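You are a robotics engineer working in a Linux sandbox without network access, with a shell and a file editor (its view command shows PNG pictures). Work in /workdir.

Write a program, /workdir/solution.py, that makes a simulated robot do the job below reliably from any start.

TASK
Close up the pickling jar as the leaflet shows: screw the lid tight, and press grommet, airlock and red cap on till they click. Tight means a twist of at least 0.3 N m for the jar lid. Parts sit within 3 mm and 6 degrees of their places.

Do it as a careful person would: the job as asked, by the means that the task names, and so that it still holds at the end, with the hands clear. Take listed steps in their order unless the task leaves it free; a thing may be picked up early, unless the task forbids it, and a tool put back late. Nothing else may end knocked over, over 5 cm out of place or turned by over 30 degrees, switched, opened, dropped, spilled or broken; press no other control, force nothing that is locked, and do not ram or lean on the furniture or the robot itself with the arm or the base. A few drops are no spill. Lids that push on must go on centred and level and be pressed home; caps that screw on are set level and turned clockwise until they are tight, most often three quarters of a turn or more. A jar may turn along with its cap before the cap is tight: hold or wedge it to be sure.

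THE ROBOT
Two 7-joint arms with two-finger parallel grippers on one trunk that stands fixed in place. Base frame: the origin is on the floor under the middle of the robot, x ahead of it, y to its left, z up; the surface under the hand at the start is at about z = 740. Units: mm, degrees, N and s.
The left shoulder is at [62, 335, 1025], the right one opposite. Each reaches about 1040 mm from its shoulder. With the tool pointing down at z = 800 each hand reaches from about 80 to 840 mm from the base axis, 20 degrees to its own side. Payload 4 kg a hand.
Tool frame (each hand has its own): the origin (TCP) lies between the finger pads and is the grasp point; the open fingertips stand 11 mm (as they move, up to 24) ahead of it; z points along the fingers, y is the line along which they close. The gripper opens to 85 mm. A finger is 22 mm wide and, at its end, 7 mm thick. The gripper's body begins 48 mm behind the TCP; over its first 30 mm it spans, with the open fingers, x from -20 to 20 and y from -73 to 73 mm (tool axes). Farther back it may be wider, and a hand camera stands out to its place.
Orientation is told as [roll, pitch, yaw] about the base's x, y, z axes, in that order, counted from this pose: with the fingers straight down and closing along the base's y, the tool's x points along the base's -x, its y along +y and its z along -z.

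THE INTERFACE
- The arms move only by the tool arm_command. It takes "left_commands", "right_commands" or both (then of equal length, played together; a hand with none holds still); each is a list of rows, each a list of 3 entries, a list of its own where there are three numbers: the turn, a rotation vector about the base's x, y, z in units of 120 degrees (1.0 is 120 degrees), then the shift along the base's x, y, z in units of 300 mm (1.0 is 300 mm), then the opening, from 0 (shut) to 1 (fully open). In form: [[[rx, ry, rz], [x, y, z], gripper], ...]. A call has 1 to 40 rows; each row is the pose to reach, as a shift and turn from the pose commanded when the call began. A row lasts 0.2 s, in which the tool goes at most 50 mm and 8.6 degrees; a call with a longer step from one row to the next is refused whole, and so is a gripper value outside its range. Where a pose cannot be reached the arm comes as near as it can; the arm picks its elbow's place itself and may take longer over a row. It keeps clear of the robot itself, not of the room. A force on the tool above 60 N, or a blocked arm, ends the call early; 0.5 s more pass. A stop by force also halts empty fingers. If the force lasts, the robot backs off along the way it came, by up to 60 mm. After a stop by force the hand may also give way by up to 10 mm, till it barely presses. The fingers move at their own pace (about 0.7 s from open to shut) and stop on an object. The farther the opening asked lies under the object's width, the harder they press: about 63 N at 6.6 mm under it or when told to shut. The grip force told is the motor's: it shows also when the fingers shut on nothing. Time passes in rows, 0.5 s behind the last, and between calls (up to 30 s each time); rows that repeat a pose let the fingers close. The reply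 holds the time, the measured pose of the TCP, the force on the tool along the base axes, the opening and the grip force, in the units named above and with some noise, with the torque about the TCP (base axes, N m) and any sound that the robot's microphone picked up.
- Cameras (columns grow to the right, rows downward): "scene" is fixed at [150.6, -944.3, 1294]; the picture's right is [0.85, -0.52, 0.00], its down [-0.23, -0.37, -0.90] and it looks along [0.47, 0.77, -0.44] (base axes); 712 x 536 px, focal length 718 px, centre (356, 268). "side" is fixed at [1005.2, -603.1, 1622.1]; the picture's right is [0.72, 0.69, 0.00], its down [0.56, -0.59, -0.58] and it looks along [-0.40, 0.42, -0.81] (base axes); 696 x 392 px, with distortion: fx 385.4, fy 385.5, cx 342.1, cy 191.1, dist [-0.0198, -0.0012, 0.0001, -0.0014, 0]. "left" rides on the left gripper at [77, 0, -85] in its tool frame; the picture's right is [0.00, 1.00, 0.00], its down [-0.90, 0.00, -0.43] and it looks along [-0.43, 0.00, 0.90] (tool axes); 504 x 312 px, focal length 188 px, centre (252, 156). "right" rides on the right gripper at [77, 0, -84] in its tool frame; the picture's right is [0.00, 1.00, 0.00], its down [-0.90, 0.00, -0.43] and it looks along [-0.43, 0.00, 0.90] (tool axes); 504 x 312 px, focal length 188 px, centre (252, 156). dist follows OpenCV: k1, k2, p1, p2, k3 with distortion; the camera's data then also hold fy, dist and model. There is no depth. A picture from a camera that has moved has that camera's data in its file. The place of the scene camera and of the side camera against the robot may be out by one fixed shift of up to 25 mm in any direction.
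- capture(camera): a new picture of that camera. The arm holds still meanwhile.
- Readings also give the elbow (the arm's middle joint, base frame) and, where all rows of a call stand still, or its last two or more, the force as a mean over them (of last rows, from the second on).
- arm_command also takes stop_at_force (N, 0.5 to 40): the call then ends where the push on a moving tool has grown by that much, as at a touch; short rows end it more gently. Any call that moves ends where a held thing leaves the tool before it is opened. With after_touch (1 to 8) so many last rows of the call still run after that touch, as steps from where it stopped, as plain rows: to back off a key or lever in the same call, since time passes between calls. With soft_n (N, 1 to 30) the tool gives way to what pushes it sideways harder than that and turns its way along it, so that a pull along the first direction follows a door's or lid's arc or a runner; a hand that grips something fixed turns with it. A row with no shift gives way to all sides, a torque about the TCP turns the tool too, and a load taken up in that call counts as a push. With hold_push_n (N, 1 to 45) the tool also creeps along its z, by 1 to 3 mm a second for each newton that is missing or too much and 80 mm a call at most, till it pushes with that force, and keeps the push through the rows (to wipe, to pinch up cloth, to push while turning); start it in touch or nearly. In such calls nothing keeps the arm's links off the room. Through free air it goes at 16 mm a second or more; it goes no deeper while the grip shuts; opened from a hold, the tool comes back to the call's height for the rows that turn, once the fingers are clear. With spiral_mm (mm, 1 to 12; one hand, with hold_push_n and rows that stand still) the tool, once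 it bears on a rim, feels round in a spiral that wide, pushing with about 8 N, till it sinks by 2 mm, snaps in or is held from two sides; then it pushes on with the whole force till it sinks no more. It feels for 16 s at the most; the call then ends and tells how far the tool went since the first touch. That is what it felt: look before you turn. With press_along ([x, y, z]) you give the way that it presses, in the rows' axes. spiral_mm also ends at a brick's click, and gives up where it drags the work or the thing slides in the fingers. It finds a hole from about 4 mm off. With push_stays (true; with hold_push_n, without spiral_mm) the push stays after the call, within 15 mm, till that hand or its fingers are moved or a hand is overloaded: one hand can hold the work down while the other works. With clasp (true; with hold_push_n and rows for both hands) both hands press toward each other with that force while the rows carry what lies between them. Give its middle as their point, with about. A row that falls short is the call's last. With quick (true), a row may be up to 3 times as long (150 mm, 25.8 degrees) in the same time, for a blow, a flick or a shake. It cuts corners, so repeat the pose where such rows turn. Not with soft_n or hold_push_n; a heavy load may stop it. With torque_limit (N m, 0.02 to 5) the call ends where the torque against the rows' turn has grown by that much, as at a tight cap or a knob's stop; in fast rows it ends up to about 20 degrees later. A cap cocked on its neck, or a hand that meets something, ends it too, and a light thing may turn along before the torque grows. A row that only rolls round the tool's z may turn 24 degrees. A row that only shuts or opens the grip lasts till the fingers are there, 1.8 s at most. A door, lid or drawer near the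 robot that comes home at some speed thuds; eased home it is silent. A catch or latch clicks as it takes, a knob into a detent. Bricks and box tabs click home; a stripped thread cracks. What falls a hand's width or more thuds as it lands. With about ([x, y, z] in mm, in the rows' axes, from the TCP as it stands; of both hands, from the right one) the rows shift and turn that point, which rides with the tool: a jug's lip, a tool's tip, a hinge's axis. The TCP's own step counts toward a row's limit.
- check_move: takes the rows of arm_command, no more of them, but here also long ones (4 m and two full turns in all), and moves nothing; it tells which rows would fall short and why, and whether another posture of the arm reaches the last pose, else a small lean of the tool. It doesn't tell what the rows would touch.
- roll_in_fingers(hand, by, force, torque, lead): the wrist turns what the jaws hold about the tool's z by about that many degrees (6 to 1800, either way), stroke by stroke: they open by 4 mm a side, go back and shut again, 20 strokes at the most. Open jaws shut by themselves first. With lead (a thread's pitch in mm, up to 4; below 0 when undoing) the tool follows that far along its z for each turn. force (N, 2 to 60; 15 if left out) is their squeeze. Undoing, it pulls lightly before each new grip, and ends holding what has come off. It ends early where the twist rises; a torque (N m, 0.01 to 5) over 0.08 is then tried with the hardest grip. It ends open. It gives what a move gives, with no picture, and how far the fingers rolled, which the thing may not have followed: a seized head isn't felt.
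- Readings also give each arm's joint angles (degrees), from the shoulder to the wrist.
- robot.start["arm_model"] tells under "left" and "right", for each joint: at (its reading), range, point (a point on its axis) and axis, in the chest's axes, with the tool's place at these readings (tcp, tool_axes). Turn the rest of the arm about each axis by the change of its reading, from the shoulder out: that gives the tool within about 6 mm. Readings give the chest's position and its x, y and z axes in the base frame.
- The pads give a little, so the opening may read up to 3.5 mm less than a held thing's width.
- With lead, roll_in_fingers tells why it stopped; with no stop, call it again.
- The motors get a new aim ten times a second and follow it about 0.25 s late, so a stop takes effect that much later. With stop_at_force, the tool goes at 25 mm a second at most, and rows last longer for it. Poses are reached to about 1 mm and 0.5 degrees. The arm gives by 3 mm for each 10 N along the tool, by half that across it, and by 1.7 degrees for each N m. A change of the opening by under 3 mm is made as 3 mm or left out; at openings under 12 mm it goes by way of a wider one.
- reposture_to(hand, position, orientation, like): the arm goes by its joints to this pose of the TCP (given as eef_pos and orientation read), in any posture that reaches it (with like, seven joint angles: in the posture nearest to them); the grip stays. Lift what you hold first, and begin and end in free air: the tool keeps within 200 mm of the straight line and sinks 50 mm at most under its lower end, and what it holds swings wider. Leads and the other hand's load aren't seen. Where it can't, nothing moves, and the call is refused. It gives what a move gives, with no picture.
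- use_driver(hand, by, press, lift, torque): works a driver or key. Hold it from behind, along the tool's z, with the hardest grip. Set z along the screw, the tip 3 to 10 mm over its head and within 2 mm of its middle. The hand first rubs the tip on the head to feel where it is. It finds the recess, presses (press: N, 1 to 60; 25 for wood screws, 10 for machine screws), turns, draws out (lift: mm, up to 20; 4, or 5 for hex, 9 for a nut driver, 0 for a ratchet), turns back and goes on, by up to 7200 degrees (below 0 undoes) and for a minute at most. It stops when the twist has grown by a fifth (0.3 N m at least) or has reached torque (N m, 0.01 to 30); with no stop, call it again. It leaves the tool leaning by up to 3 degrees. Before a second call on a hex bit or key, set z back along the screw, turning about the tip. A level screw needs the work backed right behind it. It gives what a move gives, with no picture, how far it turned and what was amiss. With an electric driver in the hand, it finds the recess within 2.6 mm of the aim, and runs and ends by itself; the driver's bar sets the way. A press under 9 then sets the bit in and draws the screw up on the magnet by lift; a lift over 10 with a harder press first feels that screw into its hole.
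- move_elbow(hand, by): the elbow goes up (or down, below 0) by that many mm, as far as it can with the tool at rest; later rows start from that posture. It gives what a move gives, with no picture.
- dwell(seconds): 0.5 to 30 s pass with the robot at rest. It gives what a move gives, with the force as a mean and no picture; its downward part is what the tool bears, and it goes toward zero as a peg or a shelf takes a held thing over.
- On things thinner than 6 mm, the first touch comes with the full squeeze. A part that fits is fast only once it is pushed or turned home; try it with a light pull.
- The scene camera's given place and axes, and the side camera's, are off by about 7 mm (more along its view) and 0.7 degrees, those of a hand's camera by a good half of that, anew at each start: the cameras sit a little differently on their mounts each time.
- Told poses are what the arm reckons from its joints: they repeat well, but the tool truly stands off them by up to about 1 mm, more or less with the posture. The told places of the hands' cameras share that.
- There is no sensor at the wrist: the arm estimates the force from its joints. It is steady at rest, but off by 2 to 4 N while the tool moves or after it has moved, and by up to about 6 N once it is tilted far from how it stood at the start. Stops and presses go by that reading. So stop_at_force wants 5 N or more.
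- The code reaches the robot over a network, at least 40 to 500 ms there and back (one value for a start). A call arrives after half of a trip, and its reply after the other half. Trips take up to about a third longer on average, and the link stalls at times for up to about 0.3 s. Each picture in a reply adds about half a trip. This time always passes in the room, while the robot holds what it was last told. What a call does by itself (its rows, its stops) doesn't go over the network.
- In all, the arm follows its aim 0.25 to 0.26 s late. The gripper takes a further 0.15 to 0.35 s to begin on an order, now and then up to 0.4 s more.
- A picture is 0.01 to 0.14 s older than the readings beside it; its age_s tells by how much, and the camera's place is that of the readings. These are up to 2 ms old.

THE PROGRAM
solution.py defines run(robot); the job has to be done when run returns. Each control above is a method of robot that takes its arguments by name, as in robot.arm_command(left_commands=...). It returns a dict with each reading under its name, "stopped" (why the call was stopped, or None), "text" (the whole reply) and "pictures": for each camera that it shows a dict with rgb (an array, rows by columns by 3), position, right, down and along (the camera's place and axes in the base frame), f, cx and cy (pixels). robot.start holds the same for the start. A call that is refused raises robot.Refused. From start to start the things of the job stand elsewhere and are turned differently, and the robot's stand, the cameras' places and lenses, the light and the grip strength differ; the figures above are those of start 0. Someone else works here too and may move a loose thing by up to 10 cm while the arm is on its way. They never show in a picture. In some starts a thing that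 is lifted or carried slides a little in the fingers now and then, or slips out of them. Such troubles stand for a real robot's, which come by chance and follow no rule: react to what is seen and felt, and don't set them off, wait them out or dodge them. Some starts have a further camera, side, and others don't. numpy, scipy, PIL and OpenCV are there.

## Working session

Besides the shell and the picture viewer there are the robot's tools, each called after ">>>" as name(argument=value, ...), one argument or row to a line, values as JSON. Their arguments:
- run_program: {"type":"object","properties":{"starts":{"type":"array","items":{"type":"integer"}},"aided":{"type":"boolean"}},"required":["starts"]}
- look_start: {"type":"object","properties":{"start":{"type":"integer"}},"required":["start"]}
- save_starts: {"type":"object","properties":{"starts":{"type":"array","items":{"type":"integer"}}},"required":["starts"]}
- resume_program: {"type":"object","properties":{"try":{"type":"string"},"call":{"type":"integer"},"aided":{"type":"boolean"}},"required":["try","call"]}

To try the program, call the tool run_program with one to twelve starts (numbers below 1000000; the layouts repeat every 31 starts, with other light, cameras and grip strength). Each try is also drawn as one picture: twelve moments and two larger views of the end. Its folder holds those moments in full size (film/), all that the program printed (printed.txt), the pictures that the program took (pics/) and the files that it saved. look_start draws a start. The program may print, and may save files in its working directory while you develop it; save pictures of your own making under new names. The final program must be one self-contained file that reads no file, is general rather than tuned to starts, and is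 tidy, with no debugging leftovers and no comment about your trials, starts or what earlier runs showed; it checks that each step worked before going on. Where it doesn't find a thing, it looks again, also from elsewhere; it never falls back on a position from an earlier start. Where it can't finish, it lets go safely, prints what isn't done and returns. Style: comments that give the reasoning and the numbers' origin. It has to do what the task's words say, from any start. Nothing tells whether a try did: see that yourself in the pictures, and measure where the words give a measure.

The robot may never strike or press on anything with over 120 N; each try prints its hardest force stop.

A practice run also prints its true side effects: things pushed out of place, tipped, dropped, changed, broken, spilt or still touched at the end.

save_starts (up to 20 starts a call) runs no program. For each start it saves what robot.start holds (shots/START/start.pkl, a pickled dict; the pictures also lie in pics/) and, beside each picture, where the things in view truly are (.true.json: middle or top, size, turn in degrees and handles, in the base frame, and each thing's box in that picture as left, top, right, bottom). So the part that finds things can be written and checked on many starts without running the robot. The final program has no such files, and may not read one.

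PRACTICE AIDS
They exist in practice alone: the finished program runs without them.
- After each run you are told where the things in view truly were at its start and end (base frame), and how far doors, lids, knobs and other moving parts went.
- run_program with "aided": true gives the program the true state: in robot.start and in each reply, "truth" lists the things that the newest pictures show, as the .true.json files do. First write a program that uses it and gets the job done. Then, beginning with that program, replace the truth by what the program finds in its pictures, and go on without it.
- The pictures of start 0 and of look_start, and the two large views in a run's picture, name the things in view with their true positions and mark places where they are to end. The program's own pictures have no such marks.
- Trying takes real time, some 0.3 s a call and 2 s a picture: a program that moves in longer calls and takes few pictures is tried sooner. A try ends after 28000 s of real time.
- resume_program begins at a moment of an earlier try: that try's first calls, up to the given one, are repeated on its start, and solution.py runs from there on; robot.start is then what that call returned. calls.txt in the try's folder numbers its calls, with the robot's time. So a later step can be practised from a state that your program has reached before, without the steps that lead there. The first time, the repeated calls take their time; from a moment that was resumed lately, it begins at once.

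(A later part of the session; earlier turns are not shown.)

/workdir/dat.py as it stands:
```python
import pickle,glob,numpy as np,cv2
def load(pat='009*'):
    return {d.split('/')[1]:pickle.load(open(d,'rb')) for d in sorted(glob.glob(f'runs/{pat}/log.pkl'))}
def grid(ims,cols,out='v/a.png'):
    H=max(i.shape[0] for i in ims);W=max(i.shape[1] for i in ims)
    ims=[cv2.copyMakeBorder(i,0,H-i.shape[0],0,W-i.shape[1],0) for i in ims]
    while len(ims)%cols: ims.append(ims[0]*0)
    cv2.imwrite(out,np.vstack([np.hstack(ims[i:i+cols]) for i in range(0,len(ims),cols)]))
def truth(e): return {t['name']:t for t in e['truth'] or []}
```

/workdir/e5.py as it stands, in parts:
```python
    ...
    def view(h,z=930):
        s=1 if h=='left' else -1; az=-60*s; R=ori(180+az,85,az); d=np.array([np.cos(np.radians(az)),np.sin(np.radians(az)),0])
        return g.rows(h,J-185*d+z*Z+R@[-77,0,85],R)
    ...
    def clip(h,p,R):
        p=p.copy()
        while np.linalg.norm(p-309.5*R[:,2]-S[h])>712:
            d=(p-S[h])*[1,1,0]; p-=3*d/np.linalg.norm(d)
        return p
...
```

View /workdir/v/a.png

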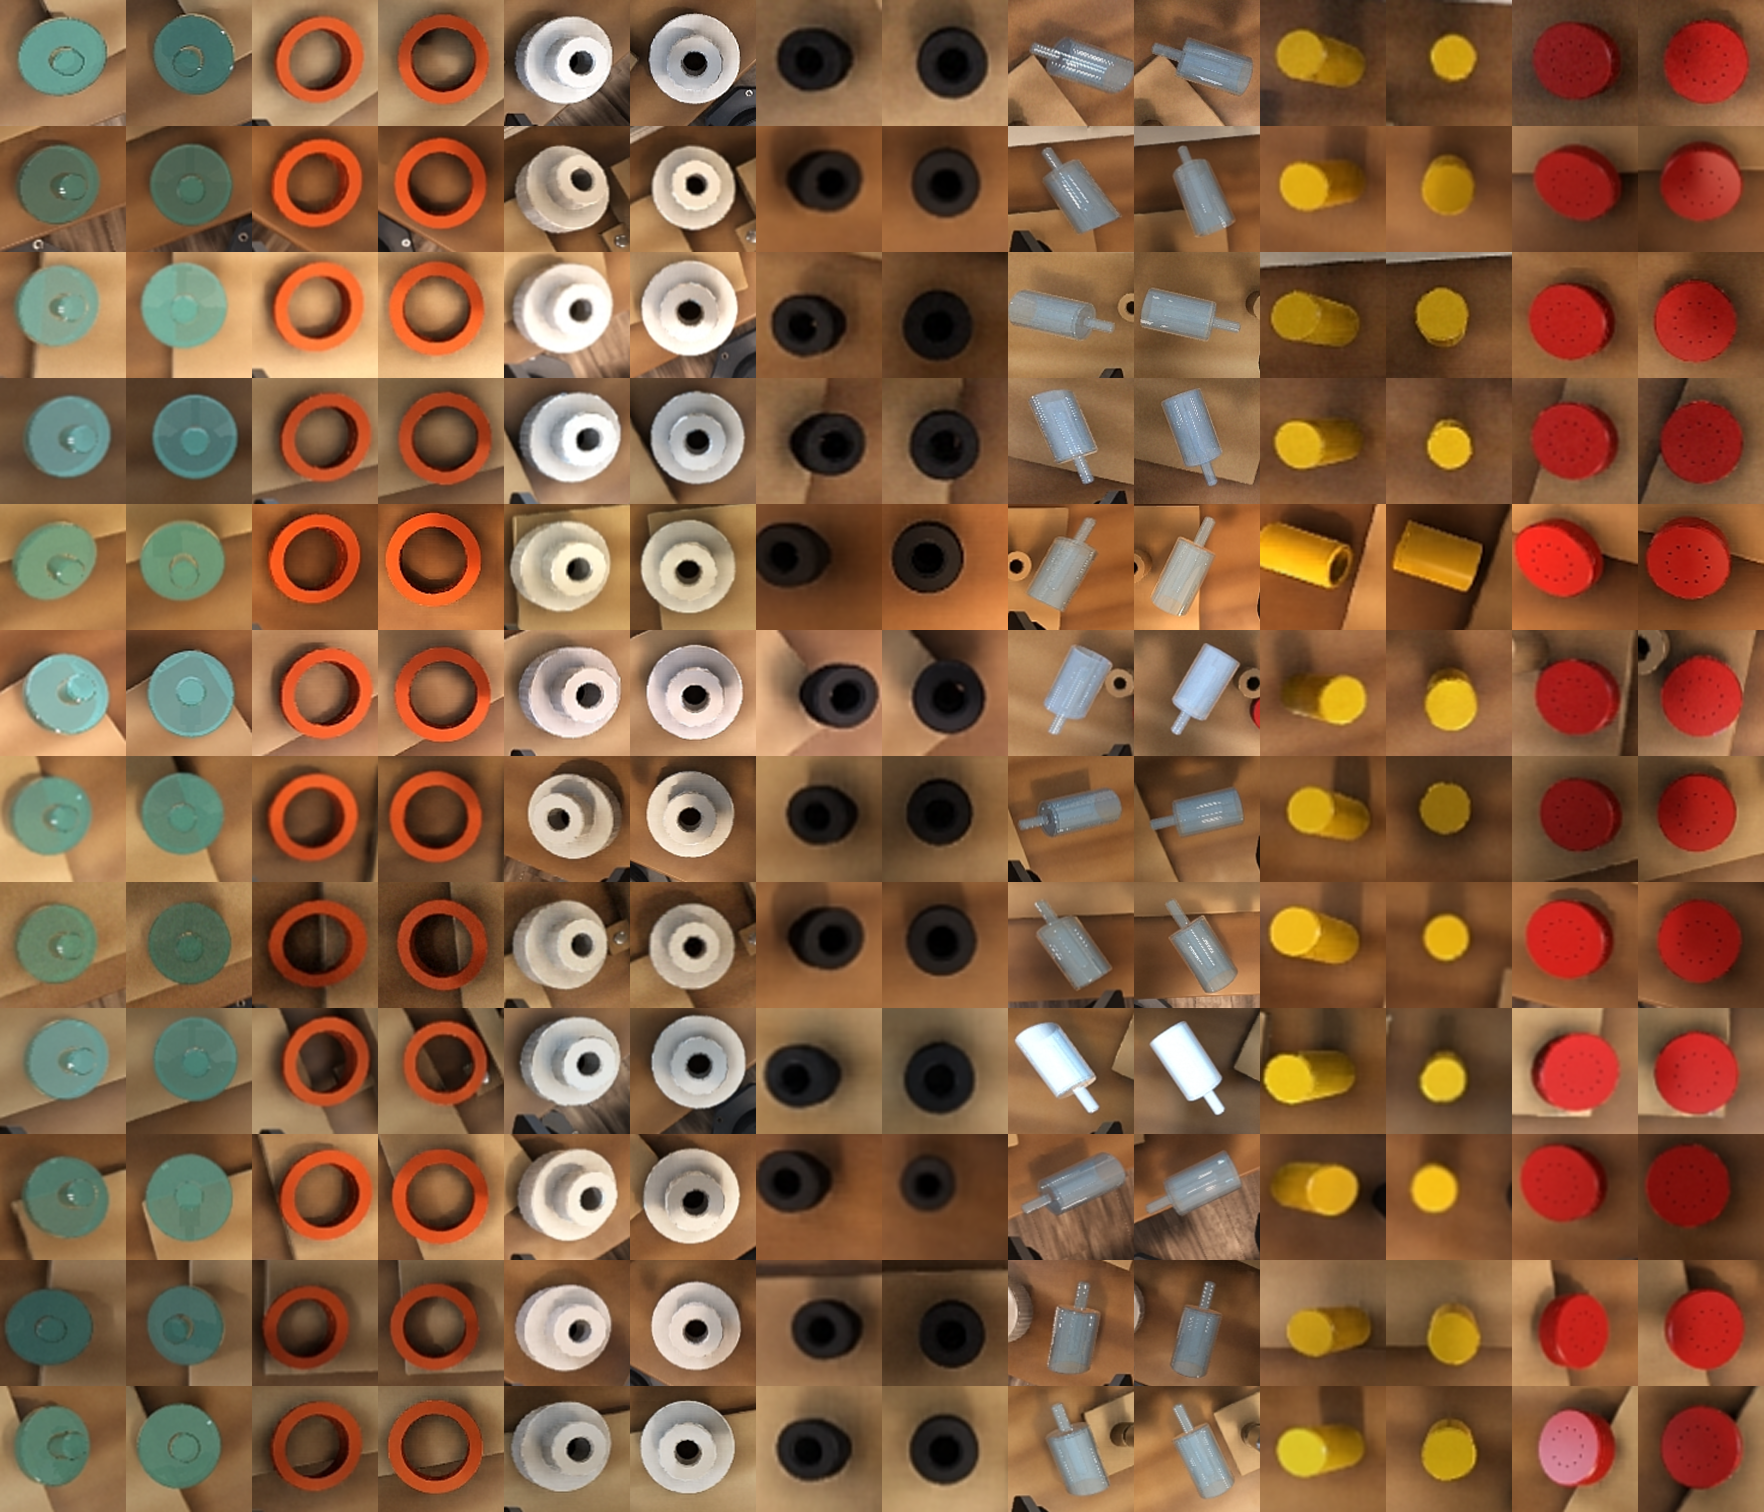

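```bash
cd /workdir; cat > cst.py <<'E'
from dat import *
D=load()
names=['glass weight','jar gasket','jar lid','grommet','airlock','float cup','airlock cap','neck','pickles','wood']
col=[(140,170,60),(20,100,255),(255,255,255),(110,110,110),(255,170,90),(0,230,230),(30,30,220),(255,0,255),(0,130,0),(40,70,110)]
def proj(p,X):
    d=X-p['position']; z=d@p['along']
    return p['f']*(d@p['right'])/z+p['cx']-.5,p['f']*(d@p['down'])/z+p['cy']-.5
def samp(p,X):
    u,v=proj(p,X); ok=(u>1)&(u<502)&(v>1)&(v<180)
    return p['rgb'][np.round(v[ok]).astype(int),np.round(u[ok]).astype(int)].astype(float)
rng=np.random.default_rng(0)
S={n:[] for n in names}
for k,l in D.items():
    for e in l:
        p=e['pic']; T=truth(e)
        if e['tag']=='viewer': continue
        X=np.c_[rng.uniform(520,800,3000),rng.uniform(-560,280,3000),np.full(3000,744)]
        w=samp(p,X)
        if len(w)<50: continue
        lw=np.log(w+10); ref=np.median(lw,0)
        for n in names:
            if n=='wood':
                X=X[np.all([np.linalg.norm(X[:,:2]-t['centre'][:2],axis=1)>(200 if 'pickling jar'==m else 70) for m,t in T.items() if 'board' not in m and 'leaf' not in m],0)]
                s=samp(p,X)[:150]
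            elif n in('neck','pickles'):
                if 'pickling jar' not in T or e['tag'] not in('survey','jar top'): continue
                c=np.array(T['pickling jar']['centre']); a=rng.uniform(0,7,40); r=27 if n=='neck' else rng.uniform(0,25,40)
                s=samp(p,c+np.c_[r*np.cos(a),r*np.sin(a),np.full(40,57 if n=='neck' else -10)])
            else:
                if n not in T or not(e['tag'].endswith(n) or e['tag']=='survey'): continue
                c=np.array(T[n]['centre']); a=rng.uniform(0,7,12); r={'glass weight':14,'jar gasket':25,'jar lid':24,'grommet':6,'airlock':6,'float cup':4,'airlock cap':11}[n]
                s=samp(p,c+np.c_[r*np.cos(a),r*np.sin(a),np.full(12,3 if n in('jar gasket','airlock cap','grommet') else 0)])
            S[n].append(np.c_[np.log(s+10),np.log(s+10)-ref])
ims=[]
for off in(0,3):
  for mode in(0,1):
    im=np.zeros((700,800,3),'u1')
    for n,c in list(zip(names,col))[::-1]:
        s=np.vstack(S[n])[:,off:off+3]; a=s[:,0]-s[:,1]; b=s[:,2]-s[:,1]; L=s.mean(1)
        if off==0: a=a-.35;b=b+.4;L=L-4.6
        x=(a*250+300); y=(350-b*250) if mode==0 else 350-L*200
        if mode==1: x=(b-a)*200+350
        for i,j in zip(x,y): cv2.circle(im,(int(i),int(j)),1,c,-1)
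    for t in np.arange(-2,2.1,.5):
        if mode==0: cv2.line(im,(int(300+t*250),0),(int(300+t*250),700),(60,60,60) if t else (150,150,150)); cv2.line(im,(0,int(350-t*250)),(800,int(350-t*250)),(60,60,60) if t else (150,150,150))
        else: cv2.line(im,(int(350+t*200),0),(int(350+t*200),700),(60,60,60) if t else (150,150,150)); cv2.line(im,(0,int(350-t*200)),(800,int(350-t*200)),(60,60,60) if t else (150,150,150))
    ims.append(im)
grid(ims,2)
for n in names:
    s=np.vstack(S[n])[:,3:]; f=np.c_[s[:,0]-s[:,1],s[:,2]-s[:,1],s.mean(1)]
    print(n,np.round(np.percentile(f,[5,50,95],axis=0).T,2).tolist())
E
python cst.py
```

```text
glass weight [[-0.69, -0.55, -0.42], [0.19, 0.25, 0.32], [-0.11, 0.11, 0.59]]
jar gasket [[0.15, 0.52, 0.76], [-0.5, -0.24, 0.05], [-1.11, -0.12, 0.15]]
jar lid [[-0.3, -0.25, -0.16], [0.24, 0.33, 0.39], [0.15, 0.56, 0.84]]
grommet [[-0.34, -0.24, 0.03], [0.04, 0.37, 0.5], [-2.36, -1.13, -0.55]]
airlock [[-0.49, -0.43, -0.28], [0.36, 0.47, 0.55], [0.2, 0.48, 0.81]]
float cup [[-0.19, -0.06, 0.04], [-1.8, -1.3, -0.59], [-0.66, -0.1, 0.35]]
airlock cap [[0.66, 1.08, 1.31], [0.16, 0.27, 0.4], [-0.85, -0.44, -0.07]]
neck [[-0.5, -0.37, -0.11], [-0.16, 0.16, 0.31], [-0.61, -0.03, 0.52]]
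pickles [[-0.39, -0.26, -0.17], [-0.24, -0.01, 0.23], [-0.72, -0.41, 0.17]]
wood [[-0.13, -0.02, 0.1], [-0.11, 0.01, 0.16], [-0.44, 0.07, 0.45]]
```

View /workdir/v/a.png

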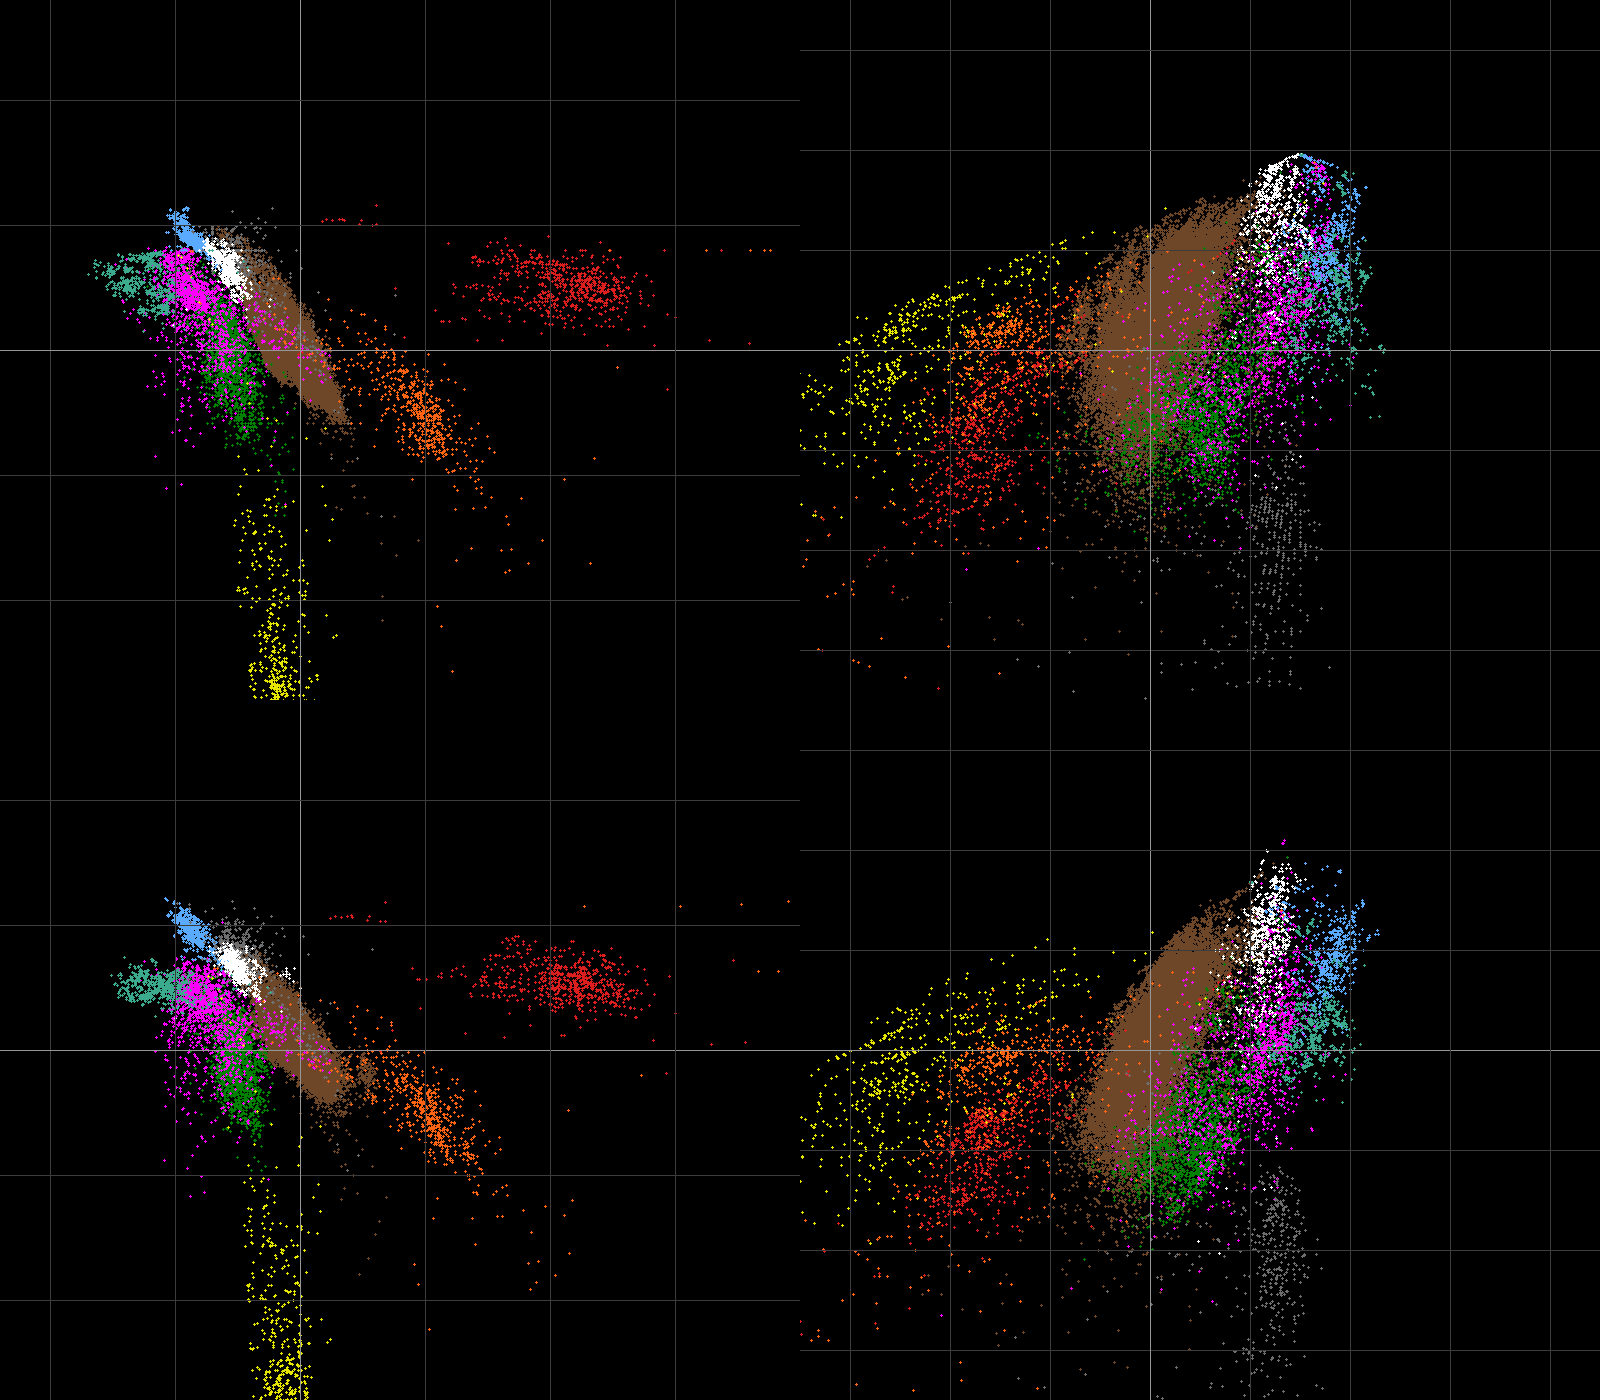

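```bash
cd /workdir; python - <<'E'
from dat import *
D=load()
ims=[]
for k,l in list(D.items())[:7]:
    for e in l:
        if e['tag'] not in('survey','viewer','jar top'): continue
        p=e['pic']; c=np.array([t for x in l for t in x['truth'] if t['name']=='pickling jar'][0]['centre']); c[2]=845
        d=c-p['position']; z=d@p['along']
        u=p['f']*(d@p['right'])/z+p['cx'];v=p['f']*(d@p['down'])/z+p['cy']
        s=110*p['f']/z
        ims.append(cv2.resize(cv2.getRectSubPix(p['rgb'][...,::-1].copy(),(int(s),int(s)),(u,v)),(240,240),interpolation=cv2.INTER_CUBIC))
grid(ims,7)
E
```

```text
(no output)
```

View /workdir/v/a.png

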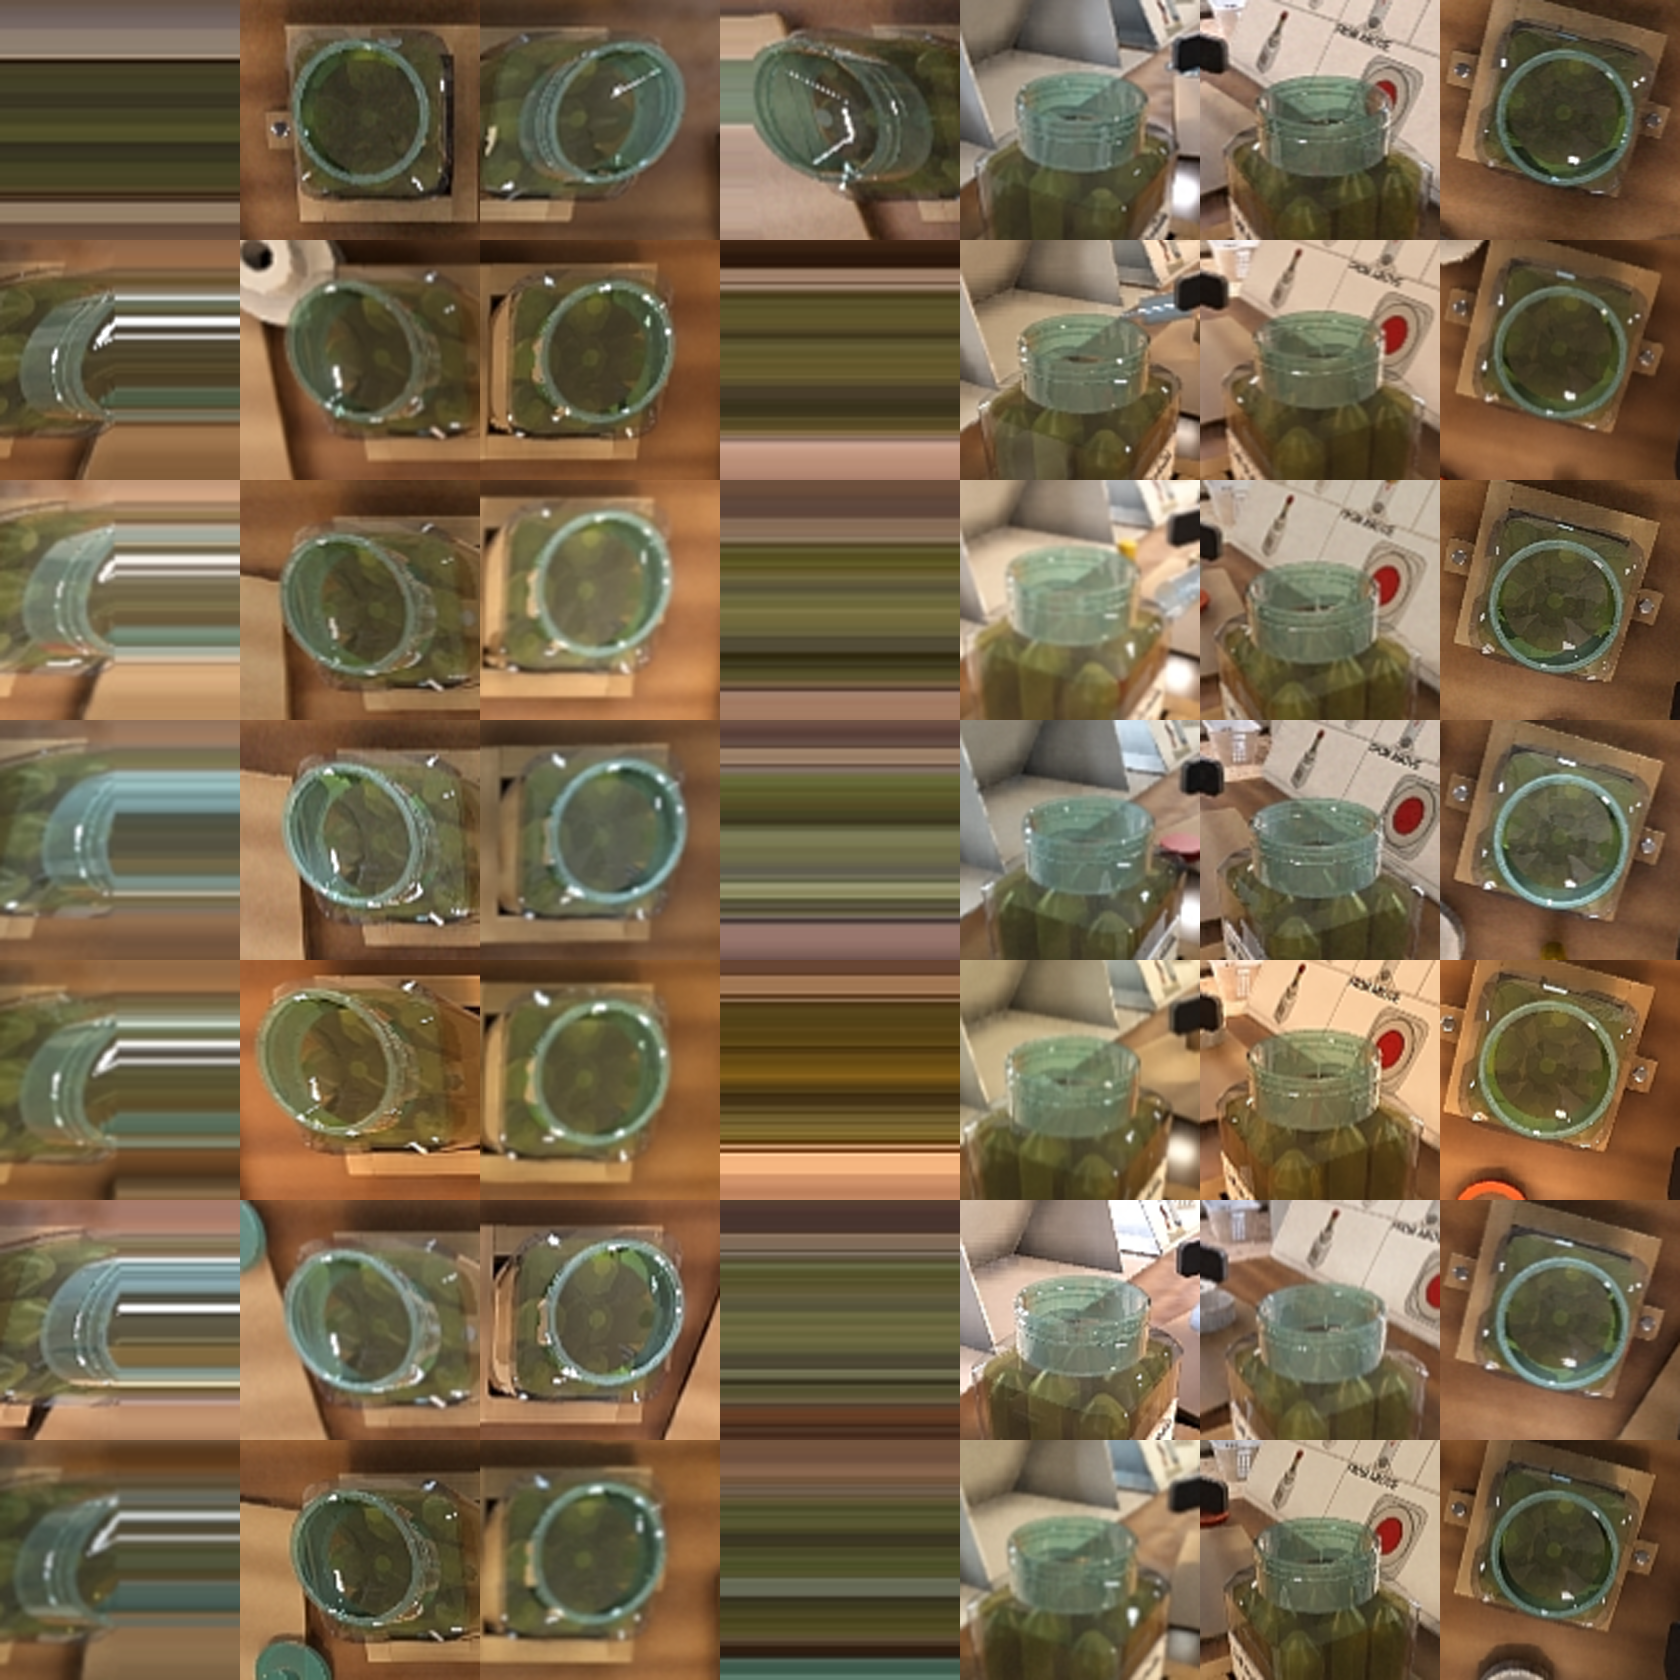

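```bash
mkdir -p /workdir/src; cd /workdir; cat > src/eye.py <<'E'
import cv2
import numpy as np
from scipy import ndimage
from scipy.spatial.transform import Rotation

UP = np.array([0.0, 0.0, 1.0])
DOWN_AXES = np.diag([-1.0, 1.0, -1.0])
def unit(v):
    v = np.asarray(v, float)
    return v / max(np.linalg.norm(v), 1e-9)
def norm(v):
    return float(np.linalg.norm(v))
def turn(vector):
    return Rotation.from_rotvec(np.asarray(vector, float), degrees=True).as_matrix()
def angle(a, b):
    return float(np.degrees(np.arccos(np.clip(unit(a) @ unit(b), -1, 1))))
def across(axis):
    first = unit(np.cross(axis, [1, 0, 0] if abs(axis[0]) < 0.8 else [0, 1, 0]))
    return first, np.cross(axis, first)
def tip_ahead(width):
    return -32.85 + np.sqrt(57.15 ** 2 - (min(width, 86) / 2 - 5.9) ** 2)

COLOURS = {
    'wood': ((0.0, 0.0, 0.0), (0.10, 0.035, 0.35)),
    'other': ((-0.2, 0.0, 0.0), (0.5, 0.35, 1.0)),
    'pickles': ((-0.12, -0.13, -0.35), (0.10, 0.06, 0.35)),
    'neck': ((-0.29, -0.10, 0.05), (0.09, 0.045, 0.35)),
    'weight': ((-0.40, -0.15, 0.15), (0.07, 0.05, 0.3)),
    'gasket': ((0.42, 0.15, -0.2), (0.14, 0.09, 0.3)),
    'lid': ((-0.29, 0.04, 0.55), (0.055, 0.035, 0.25)),
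    'grommet': ((-0.3, 0.06, -1.3), (0.10, 0.06, 0.45)),
    'airlock': ((-0.45, 0.02, 0.45), (0.07, 0.035, 0.3)),
    'cup': ((0.62, -0.65, -0.1), (0.25, 0.22, 0.35)),
    'cap': ((0.35, 0.62, -0.35), (0.22, 0.2, 0.4)),
}
MIX = np.array([[0.5, 0, -0.5], [0.5, -1, 0.5], [1 / 3, 1 / 3, 1 / 3]], np.float32)

def density(tone, colour):
    mean, spread = COLOURS[colour]
    far = (((tone - np.float32(mean)) / np.float32(spread)) ** 2).sum(-1)
    return (1 + far / 8) ** -5.5 / np.prod(spread)

class View:
    def __init__(self, picture, tool, width, shift=(0, 0, 0), twist=(0, 0, 0), table=740.0):
        self.rgb = picture['rgb'].astype(np.float32)
        self.f, self.centre = picture['f'], np.array([picture['cx'], picture['cy']]) - 0.5
        self.tool, self.width = tool, width
        self.told = picture['position'], np.array([picture[k] for k in ('right', 'down', 'along')])
        self.mount(shift, twist)
        x, y = np.meshgrid(np.arange(520, 810, 6.0), np.arange(-600, 320, 6.0))
        uv, depth = self.project(np.c_[x.ravel(), y.ravel(), np.full(x.size, table)])
        seen = self.shows(uv, depth)
        tone = np.log(self.rgb + 10) @ MIX.T
        wood = self.sample(tone, uv[seen]) if seen.sum() > 30 else tone.reshape(-1, 3)
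        self.tone = tone - np.median(wood, axis=0)
        self.maps = {}

    def mount(self, shift, twist):
        axes = self.tool[1]
        self.place = self.told[0] + axes @ np.asarray(shift, float)
        self.axes = self.told[1] @ turn(axes @ np.asarray(twist, float)).T
        hand = np.zeros(self.rgb.shape[:2], np.uint8)
        y, z = self.width / 2, tip_ahead(self.width)
        for s in (1, -1):
            pad = [(x, s * (y + t), z - d) for x in (-12, 12) for t in (-1, 8) for d in (-1, 38)]
            back = [(x, s * (y + t), z - d) for x in (-8, 8) for t, d in ((7, 3), (15, 12), (15, 38))]
            link = [(x, s * b, c) for x in (-20, 20) for b, c in
                    ((y + 1, z - 36), (y + 18, z - 26), (y + 34, z - 50), (75, -70), (8, -80), (max(y - 12, 0), -50))]
            for piece in (pad + back, link):
                uv, _ = self.project(self.tool[0] + np.array(piece) @ axes.T)
                cv2.fillConvexPoly(hand, cv2.convexHull(np.round(uv).astype(np.int32)), 1)
        uv, _ = self.project(self.tool[0] + np.array([(x, y, z) for x in (-38, 38) for y in (-40, 40) for z in (-55, -80)]) @ axes.T)
        cv2.fillConvexPoly(hand, cv2.convexHull(np.round(uv).astype(np.int32)), 1)
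        self.hand = hand

    def project(self, points):
        local = (points - self.place) @ self.axes.T
        depth = local[..., 2]
        return local[..., :2] * (self.f / np.maximum(depth, 1.0))[..., None] + self.centre, depth

    def shows(self, uv, depth):
        rows, columns = self.hand.shape
        inside = (depth > 20) & np.all((uv > 1) & (uv < [columns - 2, rows - 2]), axis=-1)
        u, v = np.moveaxis(np.where(inside[..., None], np.round(uv), 0).astype(int), -1, 0)
        return inside & (self.hand[v, u] == 0)

    @staticmethod
    def sample(image, uv):
        grid = (uv if uv.ndim == 3 else uv[:, None]).astype(np.float32)
        values = cv2.remap(image, grid, None, cv2.INTER_LINEAR, borderMode=cv2.BORDER_REPLICATE)
        return values if uv.ndim == 3 else values[:, 0]

    def likeness(self, colour):
        if colour not in self.maps:
            own = density(self.tone, colour)
            rest = density(self.tone, 'other') + 2 * density(self.tone, 'wood') * (colour != 'wood')
            if colour == 'neck':
                rest += density(self.tone, 'pickles')
            self.maps[colour] = (own / (own + rest)).astype(np.float32)
        return self.maps[colour]


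STEPS = np.arange(-14, 14.1, 0.5)
SHARPNESS = np.array([[0.5, 0, -0.5], [0.5, -1, 0.5], [0.2, 0.2, 0.2]], np.float32)

def seek_edges(view, inside, uv, normal, reach):
    """For each outline point: offset of the likeliest edge along its normal (px) and its merit."""
    steps = np.arange(-reach - 3, reach + 3.1, 0.5)
    line = uv[:, None] + steps[None, :, None] * normal[:, None]
    colour = view.sample(view.rgb, line) @ SHARPNESS.T
    like = view.sample(inside, line)
    slope = np.linalg.norm(ndimage.gaussian_filter1d(colour, 1.3, axis=1, order=1), axis=2) * 2
    like = ndimage.uniform_filter1d(like, 4, axis=1)
    mid = slice(6, -6)
    peak = (slope[:, mid] >= slope[:, 5:-7]) & (slope[:, mid] > slope[:, 7:-5])
    merit = peak * slope[:, mid] / (slope[:, mid] + 3) * like[:, 2:-10] * (1 - 0.8 * like[:, 11:-1])
    best = np.argmax(merit * np.exp(-0.5 * (steps[mid] / (0.8 * reach)) ** 2), axis=1)
    rows = np.arange(len(uv))
    left, top, right = (slope[rows, best + k] for k in (5, 6, 7))
    fine = np.clip(0.25 * (left - right) / np.minimum(left - 2 * top + right, -1e-6), -0.25, 0.25)
    return steps[mid][best] + fine, merit[rows, best]
E
cat > cal.py <<'E'
from dat import *
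exec(open('src/eye.py').read())
def mkview(e,shift=(0,0,0),twist=(0,0,0)): return View(e['pic'],e[e['cam']],e['w'][e['cam']],shift,twist)
if __name__=='__main__':
    D=load()
    ims=[]
    for k in ['009_start124','009_start129']:
        es=[e for e in D[k] if e['cam']=='right' and e['tag']!='survey']
        v=mkview(es[0]); m=np.mean([e['pic']['rgb'] for e in es],0)
        im=cv2.resize((255*(m[...,::-1]/255)**.7).astype('u1')[160:],None,fx=4,fy=4,interpolation=cv2.INTER_CUBIC)
        c,_=cv2.findContours(cv2.resize(v.hand[160:],None,fx=4,fy=4,interpolation=0),0,1); cv2.drawContours(im,c,-1,(0,255,0),1)
        ims.append(im)
    grid(ims,1)
E
python cal.py
```

```text
(no output)
```

View /workdir/v/a.png

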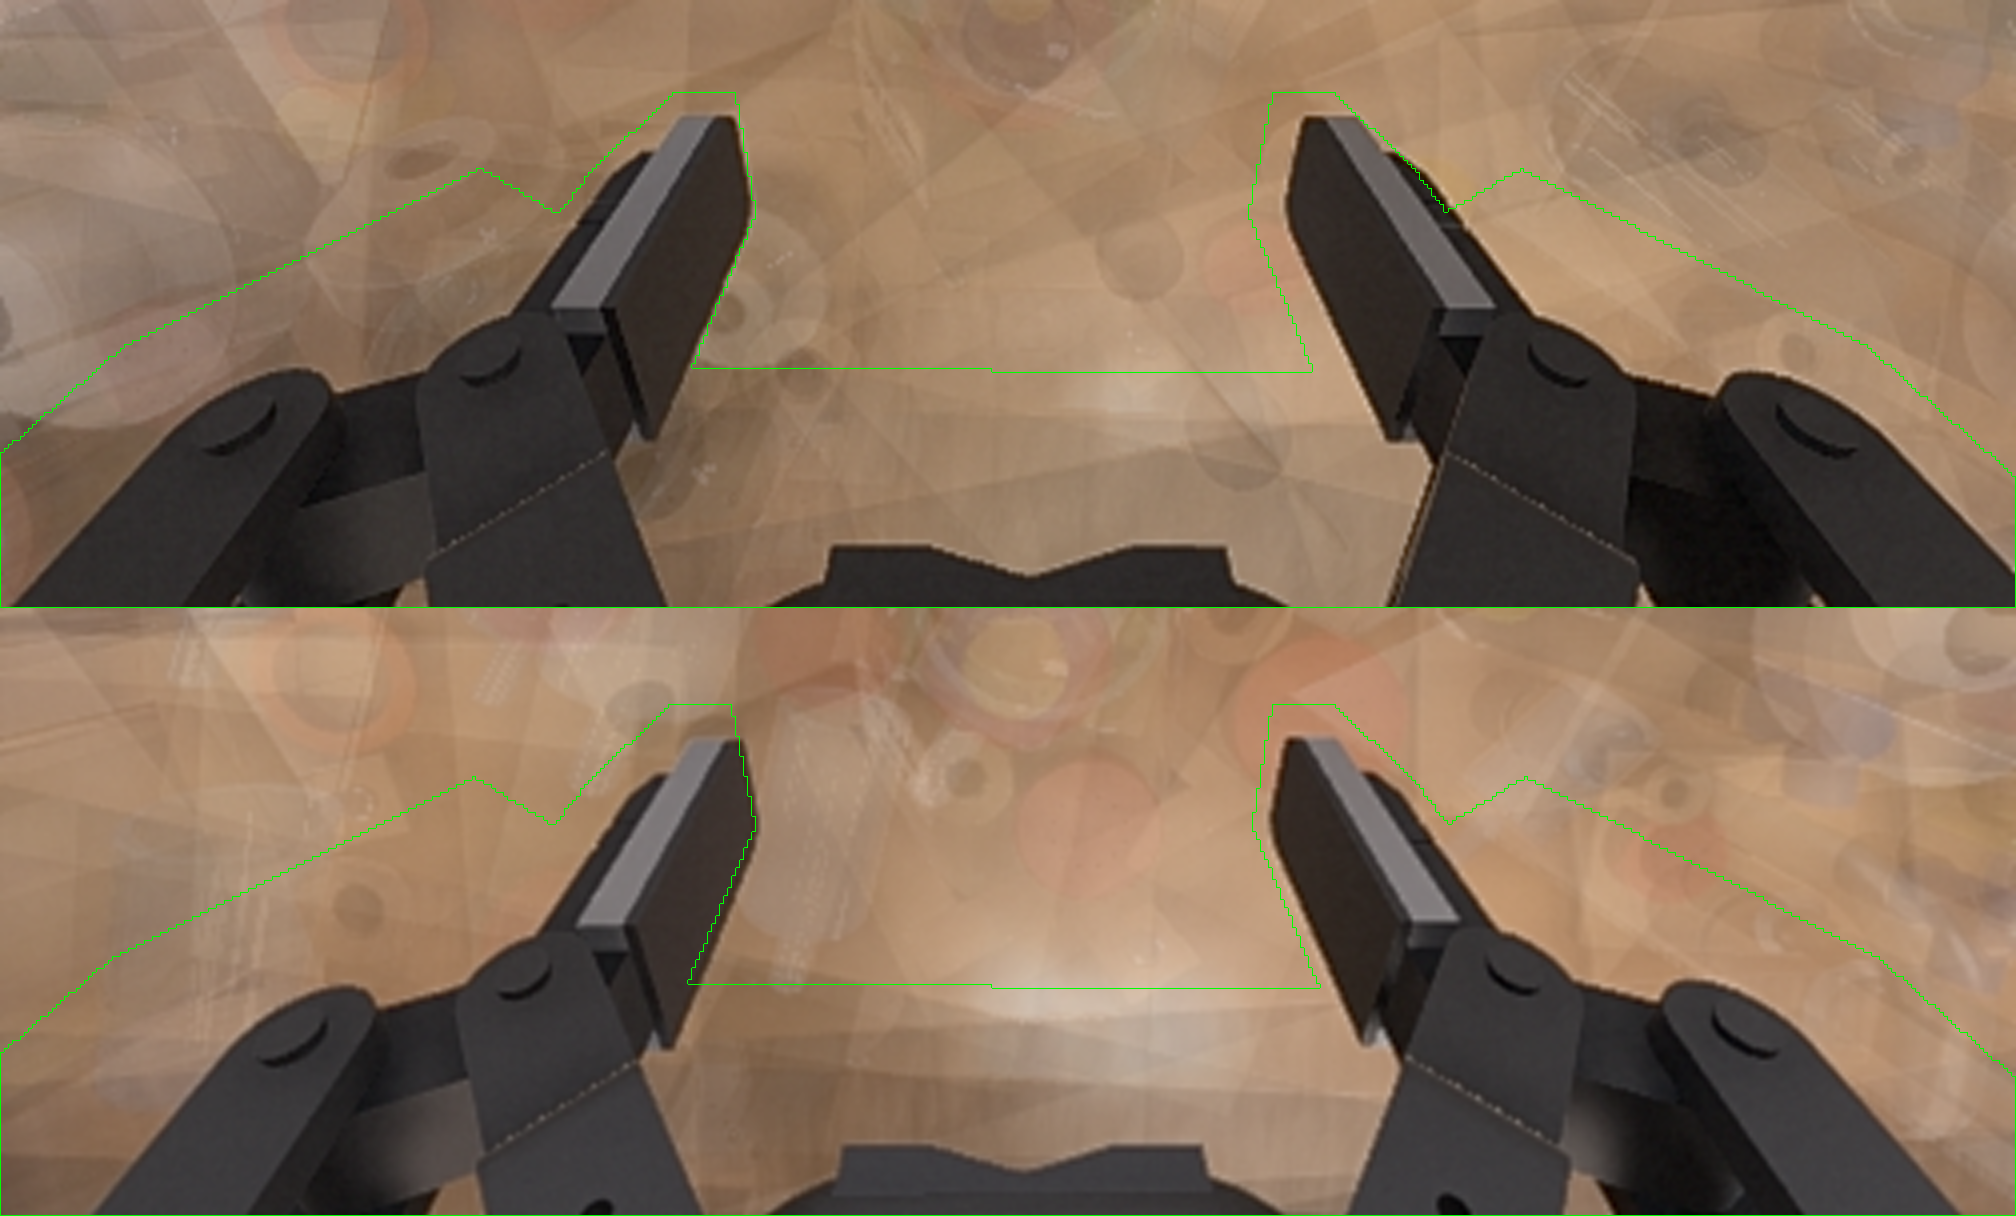

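```bash
cd /workdir; cat >> src/eye.py <<'E'


# solids (z0, z1, r) from the middle up the axis; bore (z0, z1, r)
SHAPES = {
    'neck': ([(-12.5, 12.5, 29.5)], (-12.5, 12.5, 26.0)),
    'weight': ([(-11, -3, 24.5), (-3, 11, 7.75)], None),
    'gasket': ([(1, 5, 29), (-5, 1, 25)], (-5, 5, 22)),
    'lid': ([(-17, 3, 33.5), (3, 17, 19)], (1, 17, 8.5)),
    'grommet': ([(0.5, 8.5, 11.5), (-8.5, 0.5, 8)], None),
    'airlock': ([(-15.5, 39.5, 17), (-39.5, -15.5, 5)], None),
    'cup': ([(-16.5, 16.5, 10.5)], None),
    'cap': ([(-5.5, 5.5, 20.5)], None),
}


class Body:
    def __init__(self, name, centre, axis=UP):
        self.name, self.centre, self.axis = name, np.array(centre, float), unit(axis)
        self.solids, self.bore = SHAPES[name]
        self.support, self.seen = 0.0, 0

    def crossed(self, eye, points, solid, margin, front=False):
        """Which rays from the eye through the points pass through a cylinder of this body."""
        low, high, radius = solid
        start, way = eye - self.centre, points - eye
        z, dz = start @ self.axis, way @ self.axis
        dz = np.where(np.abs(dz) < 1e-6, 1e-6, dz)
        ends = np.sort([(low - margin - z) / dz, (high + margin - z) / dz], axis=0)
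        if front:
            ends[1] = np.minimum(ends[1], 1.0)
        start, way = start - z * self.axis, way - np.outer(dz, self.axis)
        t = np.clip(-(way @ start) / np.maximum((way ** 2).sum(1), 1e-9), ends[0], ends[1])
        return (ends[0] < ends[1]) & (np.linalg.norm(start + t[:, None] * way, axis=1) < radius + margin)

    def outline(self, eye, spacing):
        """Points of the outline as seen from the eye, and the outward normals of their lines of sight."""
        height = (eye - self.centre) @ self.axis
        out = eye - self.centre - height * self.axis
        first = unit(out) if norm(out) > 1e-3 else across(self.axis)[0]
        second = np.cross(self.axis, first)
        points, normals, tags = [], [], []

        def rim(z, radius):
            phi = np.linspace(0, 2 * np.pi, max(12, int(2 * np.pi * radius / spacing)), endpoint=False)
            radial = np.outer(np.cos(phi), first) + np.outer(np.sin(phi), second)
            ring = self.centre + z * self.axis + radius * radial
            normal = np.cross(np.cross(self.axis, radial), ring - eye)
            return ring, normal, radial, norm(out) * np.cos(phi) > radius

        for i, (low, high, radius) in enumerate(self.solids):
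            own = []
            for z, sign in ((high, 1), (low, -1)):
                ring, normal, radial, wall = rim(z, radius)
                keep = wall != (sign * (height - z) > 0)
                outward = np.sign((normal * (radial + sign * self.axis)).sum(1))[:, None]
                own.append((ring[keep], (normal * outward)[keep]))
            if norm(out) > 1.05 * radius:
                cos = radius / norm(out)
                z = np.arange(low + 1, high - 0.5, spacing * norm(eye - self.centre) / norm(out))
                for sin in np.sqrt(1 - cos ** 2) * np.array([1, -1]):
                    radial = cos * first + sin * second
                    own.append((self.centre + np.outer(z, self.axis) + radius * radial, np.tile(radial, (len(z), 1))))
            ring, normal = (np.vstack(v) for v in zip(*own))
            keep = np.ones(len(ring), bool)
            for other in self.solids[:i] + self.solids[i + 1:]:
                keep &= ~self.crossed(eye, ring, other, 0.3)
            points.append(ring[keep])
            normals.append(normal[keep])
        if self.bore:
            low, high, radius = self.bore
            for z, far in ((high, low), (low, high)):
                ring, normal, radial, _ = rim(z, radius)
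                keep = self.crossed(eye, ring, (far, far, radius - 0.3), 0.01)
                inward = -np.sign((normal * radial).sum(1))[:, None]
                points.append(ring[keep])
                normals.append((normal * inward)[keep])
        return np.vstack(points), np.vstack(normals)

    def edges(self, view, reach, hiding=()):
        points, normals = self.outline(view.place, 2.5 * norm(self.centre - view.place) / view.f)
        uv, depth = view.project(points)
        keep = view.shows(uv, depth)
        for other in hiding:
            for solid in other.solids:
                keep &= ~other.crossed(view.place, points, solid, 2.0, front=True)
        points, normals, uv, depth = points[keep], normals[keep], uv[keep], depth[keep]
        if len(points) < 4:
            return None
        flat = normals @ view.axes[:2].T
        size = np.maximum(np.linalg.norm(flat, axis=1), 1e-9)[:, None]
        offset, merit = seek_edges(view, view.likeness(self.name), uv, flat / size, reach)
        return points, normals / size * (view.f / depth)[:, None], offset, merit, uv, flat / size

    def fit(self, views, reaches=(8, 8, 6, 4, 3, 2.5, 2.5), loose=(10.0, 20.0), hiding=()):
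        centre, axis = self.centre.copy(), self.axis.copy()
        for reach in reaches:
            found = [e for e in (self.edges(view, reach, hiding) for view in views) if e]
            if not found:
                self.support, self.seen = 0.0, 0
                return self
            points, gain, offset, merit = (np.concatenate(v) for v in list(zip(*found))[:4])
            tips = np.array(across(self.axis))
            rows = np.c_[gain, np.cross(points - self.centre, gain) @ tips.T]
            stiff = np.r_[np.ones(3) / np.square(loose[0]), np.ones(2) / np.radians(loose[1]) ** 2]
            back = np.r_[centre - self.centre, tips @ np.cross(self.axis, axis)]
            step = np.zeros(5)
            for scale in (reach, reach / 2, reach / 4):
                weight = merit / (1 + ((offset - rows @ step) / scale) ** 2) ** 2
                step = np.linalg.solve(rows.T * weight @ rows + np.diag(stiff), rows.T * weight @ offset + stiff * back)
            self.centre = self.centre + step[:3]
            self.axis = turn(np.degrees(step[3:] @ tips)) @ self.axis
        agree = merit * np.exp(-0.5 * ((offset - rows @ step) / 0.7) ** 2)
        self.support, self.seen = float(agree.mean()), len(agree)
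        return self
E
cat > t1.py <<'E'
from cal import *
NM={'weight':'glass weight','gasket':'jar gasket','lid':'jar lid','grommet':'grommet','airlock':'airlock','cup':'float cup','cap':'airlock cap','neck':'pickling jar'}
def draw(v,b,size=180,hiding=(),zoom=None):
    uv,z=v.project(b.centre); s=zoom or (max(max(2*r for _,_,r in b.solids),max(h for _,h,_ in b.solids)*2)*1.15+18)*v.f/z
    s=max(8,min(int(s),400)); k=size/s
    im=cv2.resize(cv2.getRectSubPix(v.rgb[...,::-1].copy(),(s,s),tuple(map(float,uv))),(size,size),interpolation=cv2.INTER_CUBIC).clip(0,255).astype('u1')
    e=b.edges(v,2.5,hiding)
    if e:
        for p,n,o,m in zip(e[4],e[5],e[2],e[3]):
            q=(p-uv)*k+size/2-.5; cv2.circle(im,tuple((q*16).astype(int)),12,(0,255,0) if abs(o)<.8 and m>.3 else (255,0,255),-1,cv2.LINE_AA,4)
    return im
def axes_for(tilt):
    if tilt<40: return [UP]
    if tilt>140: return [-UP]
    return [(np.cos(a),np.sin(a),0) for a in np.radians(np.arange(0,360,30))]
if __name__=='__main__':
  import time
  D=load(); ims=[]
  for k,l in list(D.items())[:8]:
    for n,N in NM.items():
        es=[e for e in l if e['tag'].endswith(N)] if n!='neck' else [l[1],l[-1]]
        t=truth(es[-1])[N]; c=np.array(t['centre'])
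        if n=='neck': c[2]=842.5
        vs=[mkview(e) for e in es]; t0=time.time()
        b=max((Body(n,c,a).fit(vs) for a in axes_for(t['tilt'])),key=lambda b:b.support)
        print(k[-3:],n,np.round(b.centre-c,1),round(angle(b.axis,UP),1),t['tilt'],round(b.support,2),round(time.time()-t0,2)) if k[-1] in '45' else 0
        ims+=[draw(v,b,120) for v in vs]
  grid(ims,16)
E
python t1.py
```

```text
124 weight [-0.3 -0.4 -2.3] 25.2 16 0.63 0.05
124 gasket [ 0.4 -2.7 -1.3] 3.3 0 0.64 0.05
124 lid [-0.2 -2.3 -3.8] 0.2 0 0.69 0.05
124 grommet [ 0.4 -2.7  1.2] 3.0 0 0.73 0.04
124 airlock [-1.2 -2.8 -2.5] 98.2 90 0.21 0.2
124 cup [ 0.8 -1.9  1.2] 2.3 0 0.71 0.03
124 cap [ 0.7 -2.7 -0.6] 7.0 0 0.64 0.03
124 neck [ 2.1 -2.2 -0.1] 2.5 0 0.42 0.05
125 weight [-0.6 -2.1 -2. ] 4.2 0 0.71 0.04
125 gasket [ 2.8  1.5 -1. ] 2.3 0 0.61 0.04
125 lid [ 0.5 -2.1 -2.6] 8.8 8 0.8 0.04
125 grommet [ 1.8 -1.6 -2.5] 4.8 0 0.68 0.04
125 airlock [ 2.8 -1.3 -2.7] 75.4 75 0.44 0.19
125 cup [ 1.6  0.8 -4.2] 0.5 0 0.71 0.04
125 cap [ 2.1 -0.4 -4.7] 22.8 20 0.7 0.04
125 neck [ 2.5  0.5 -5.6] 2.1 0 0.4 0.05
```

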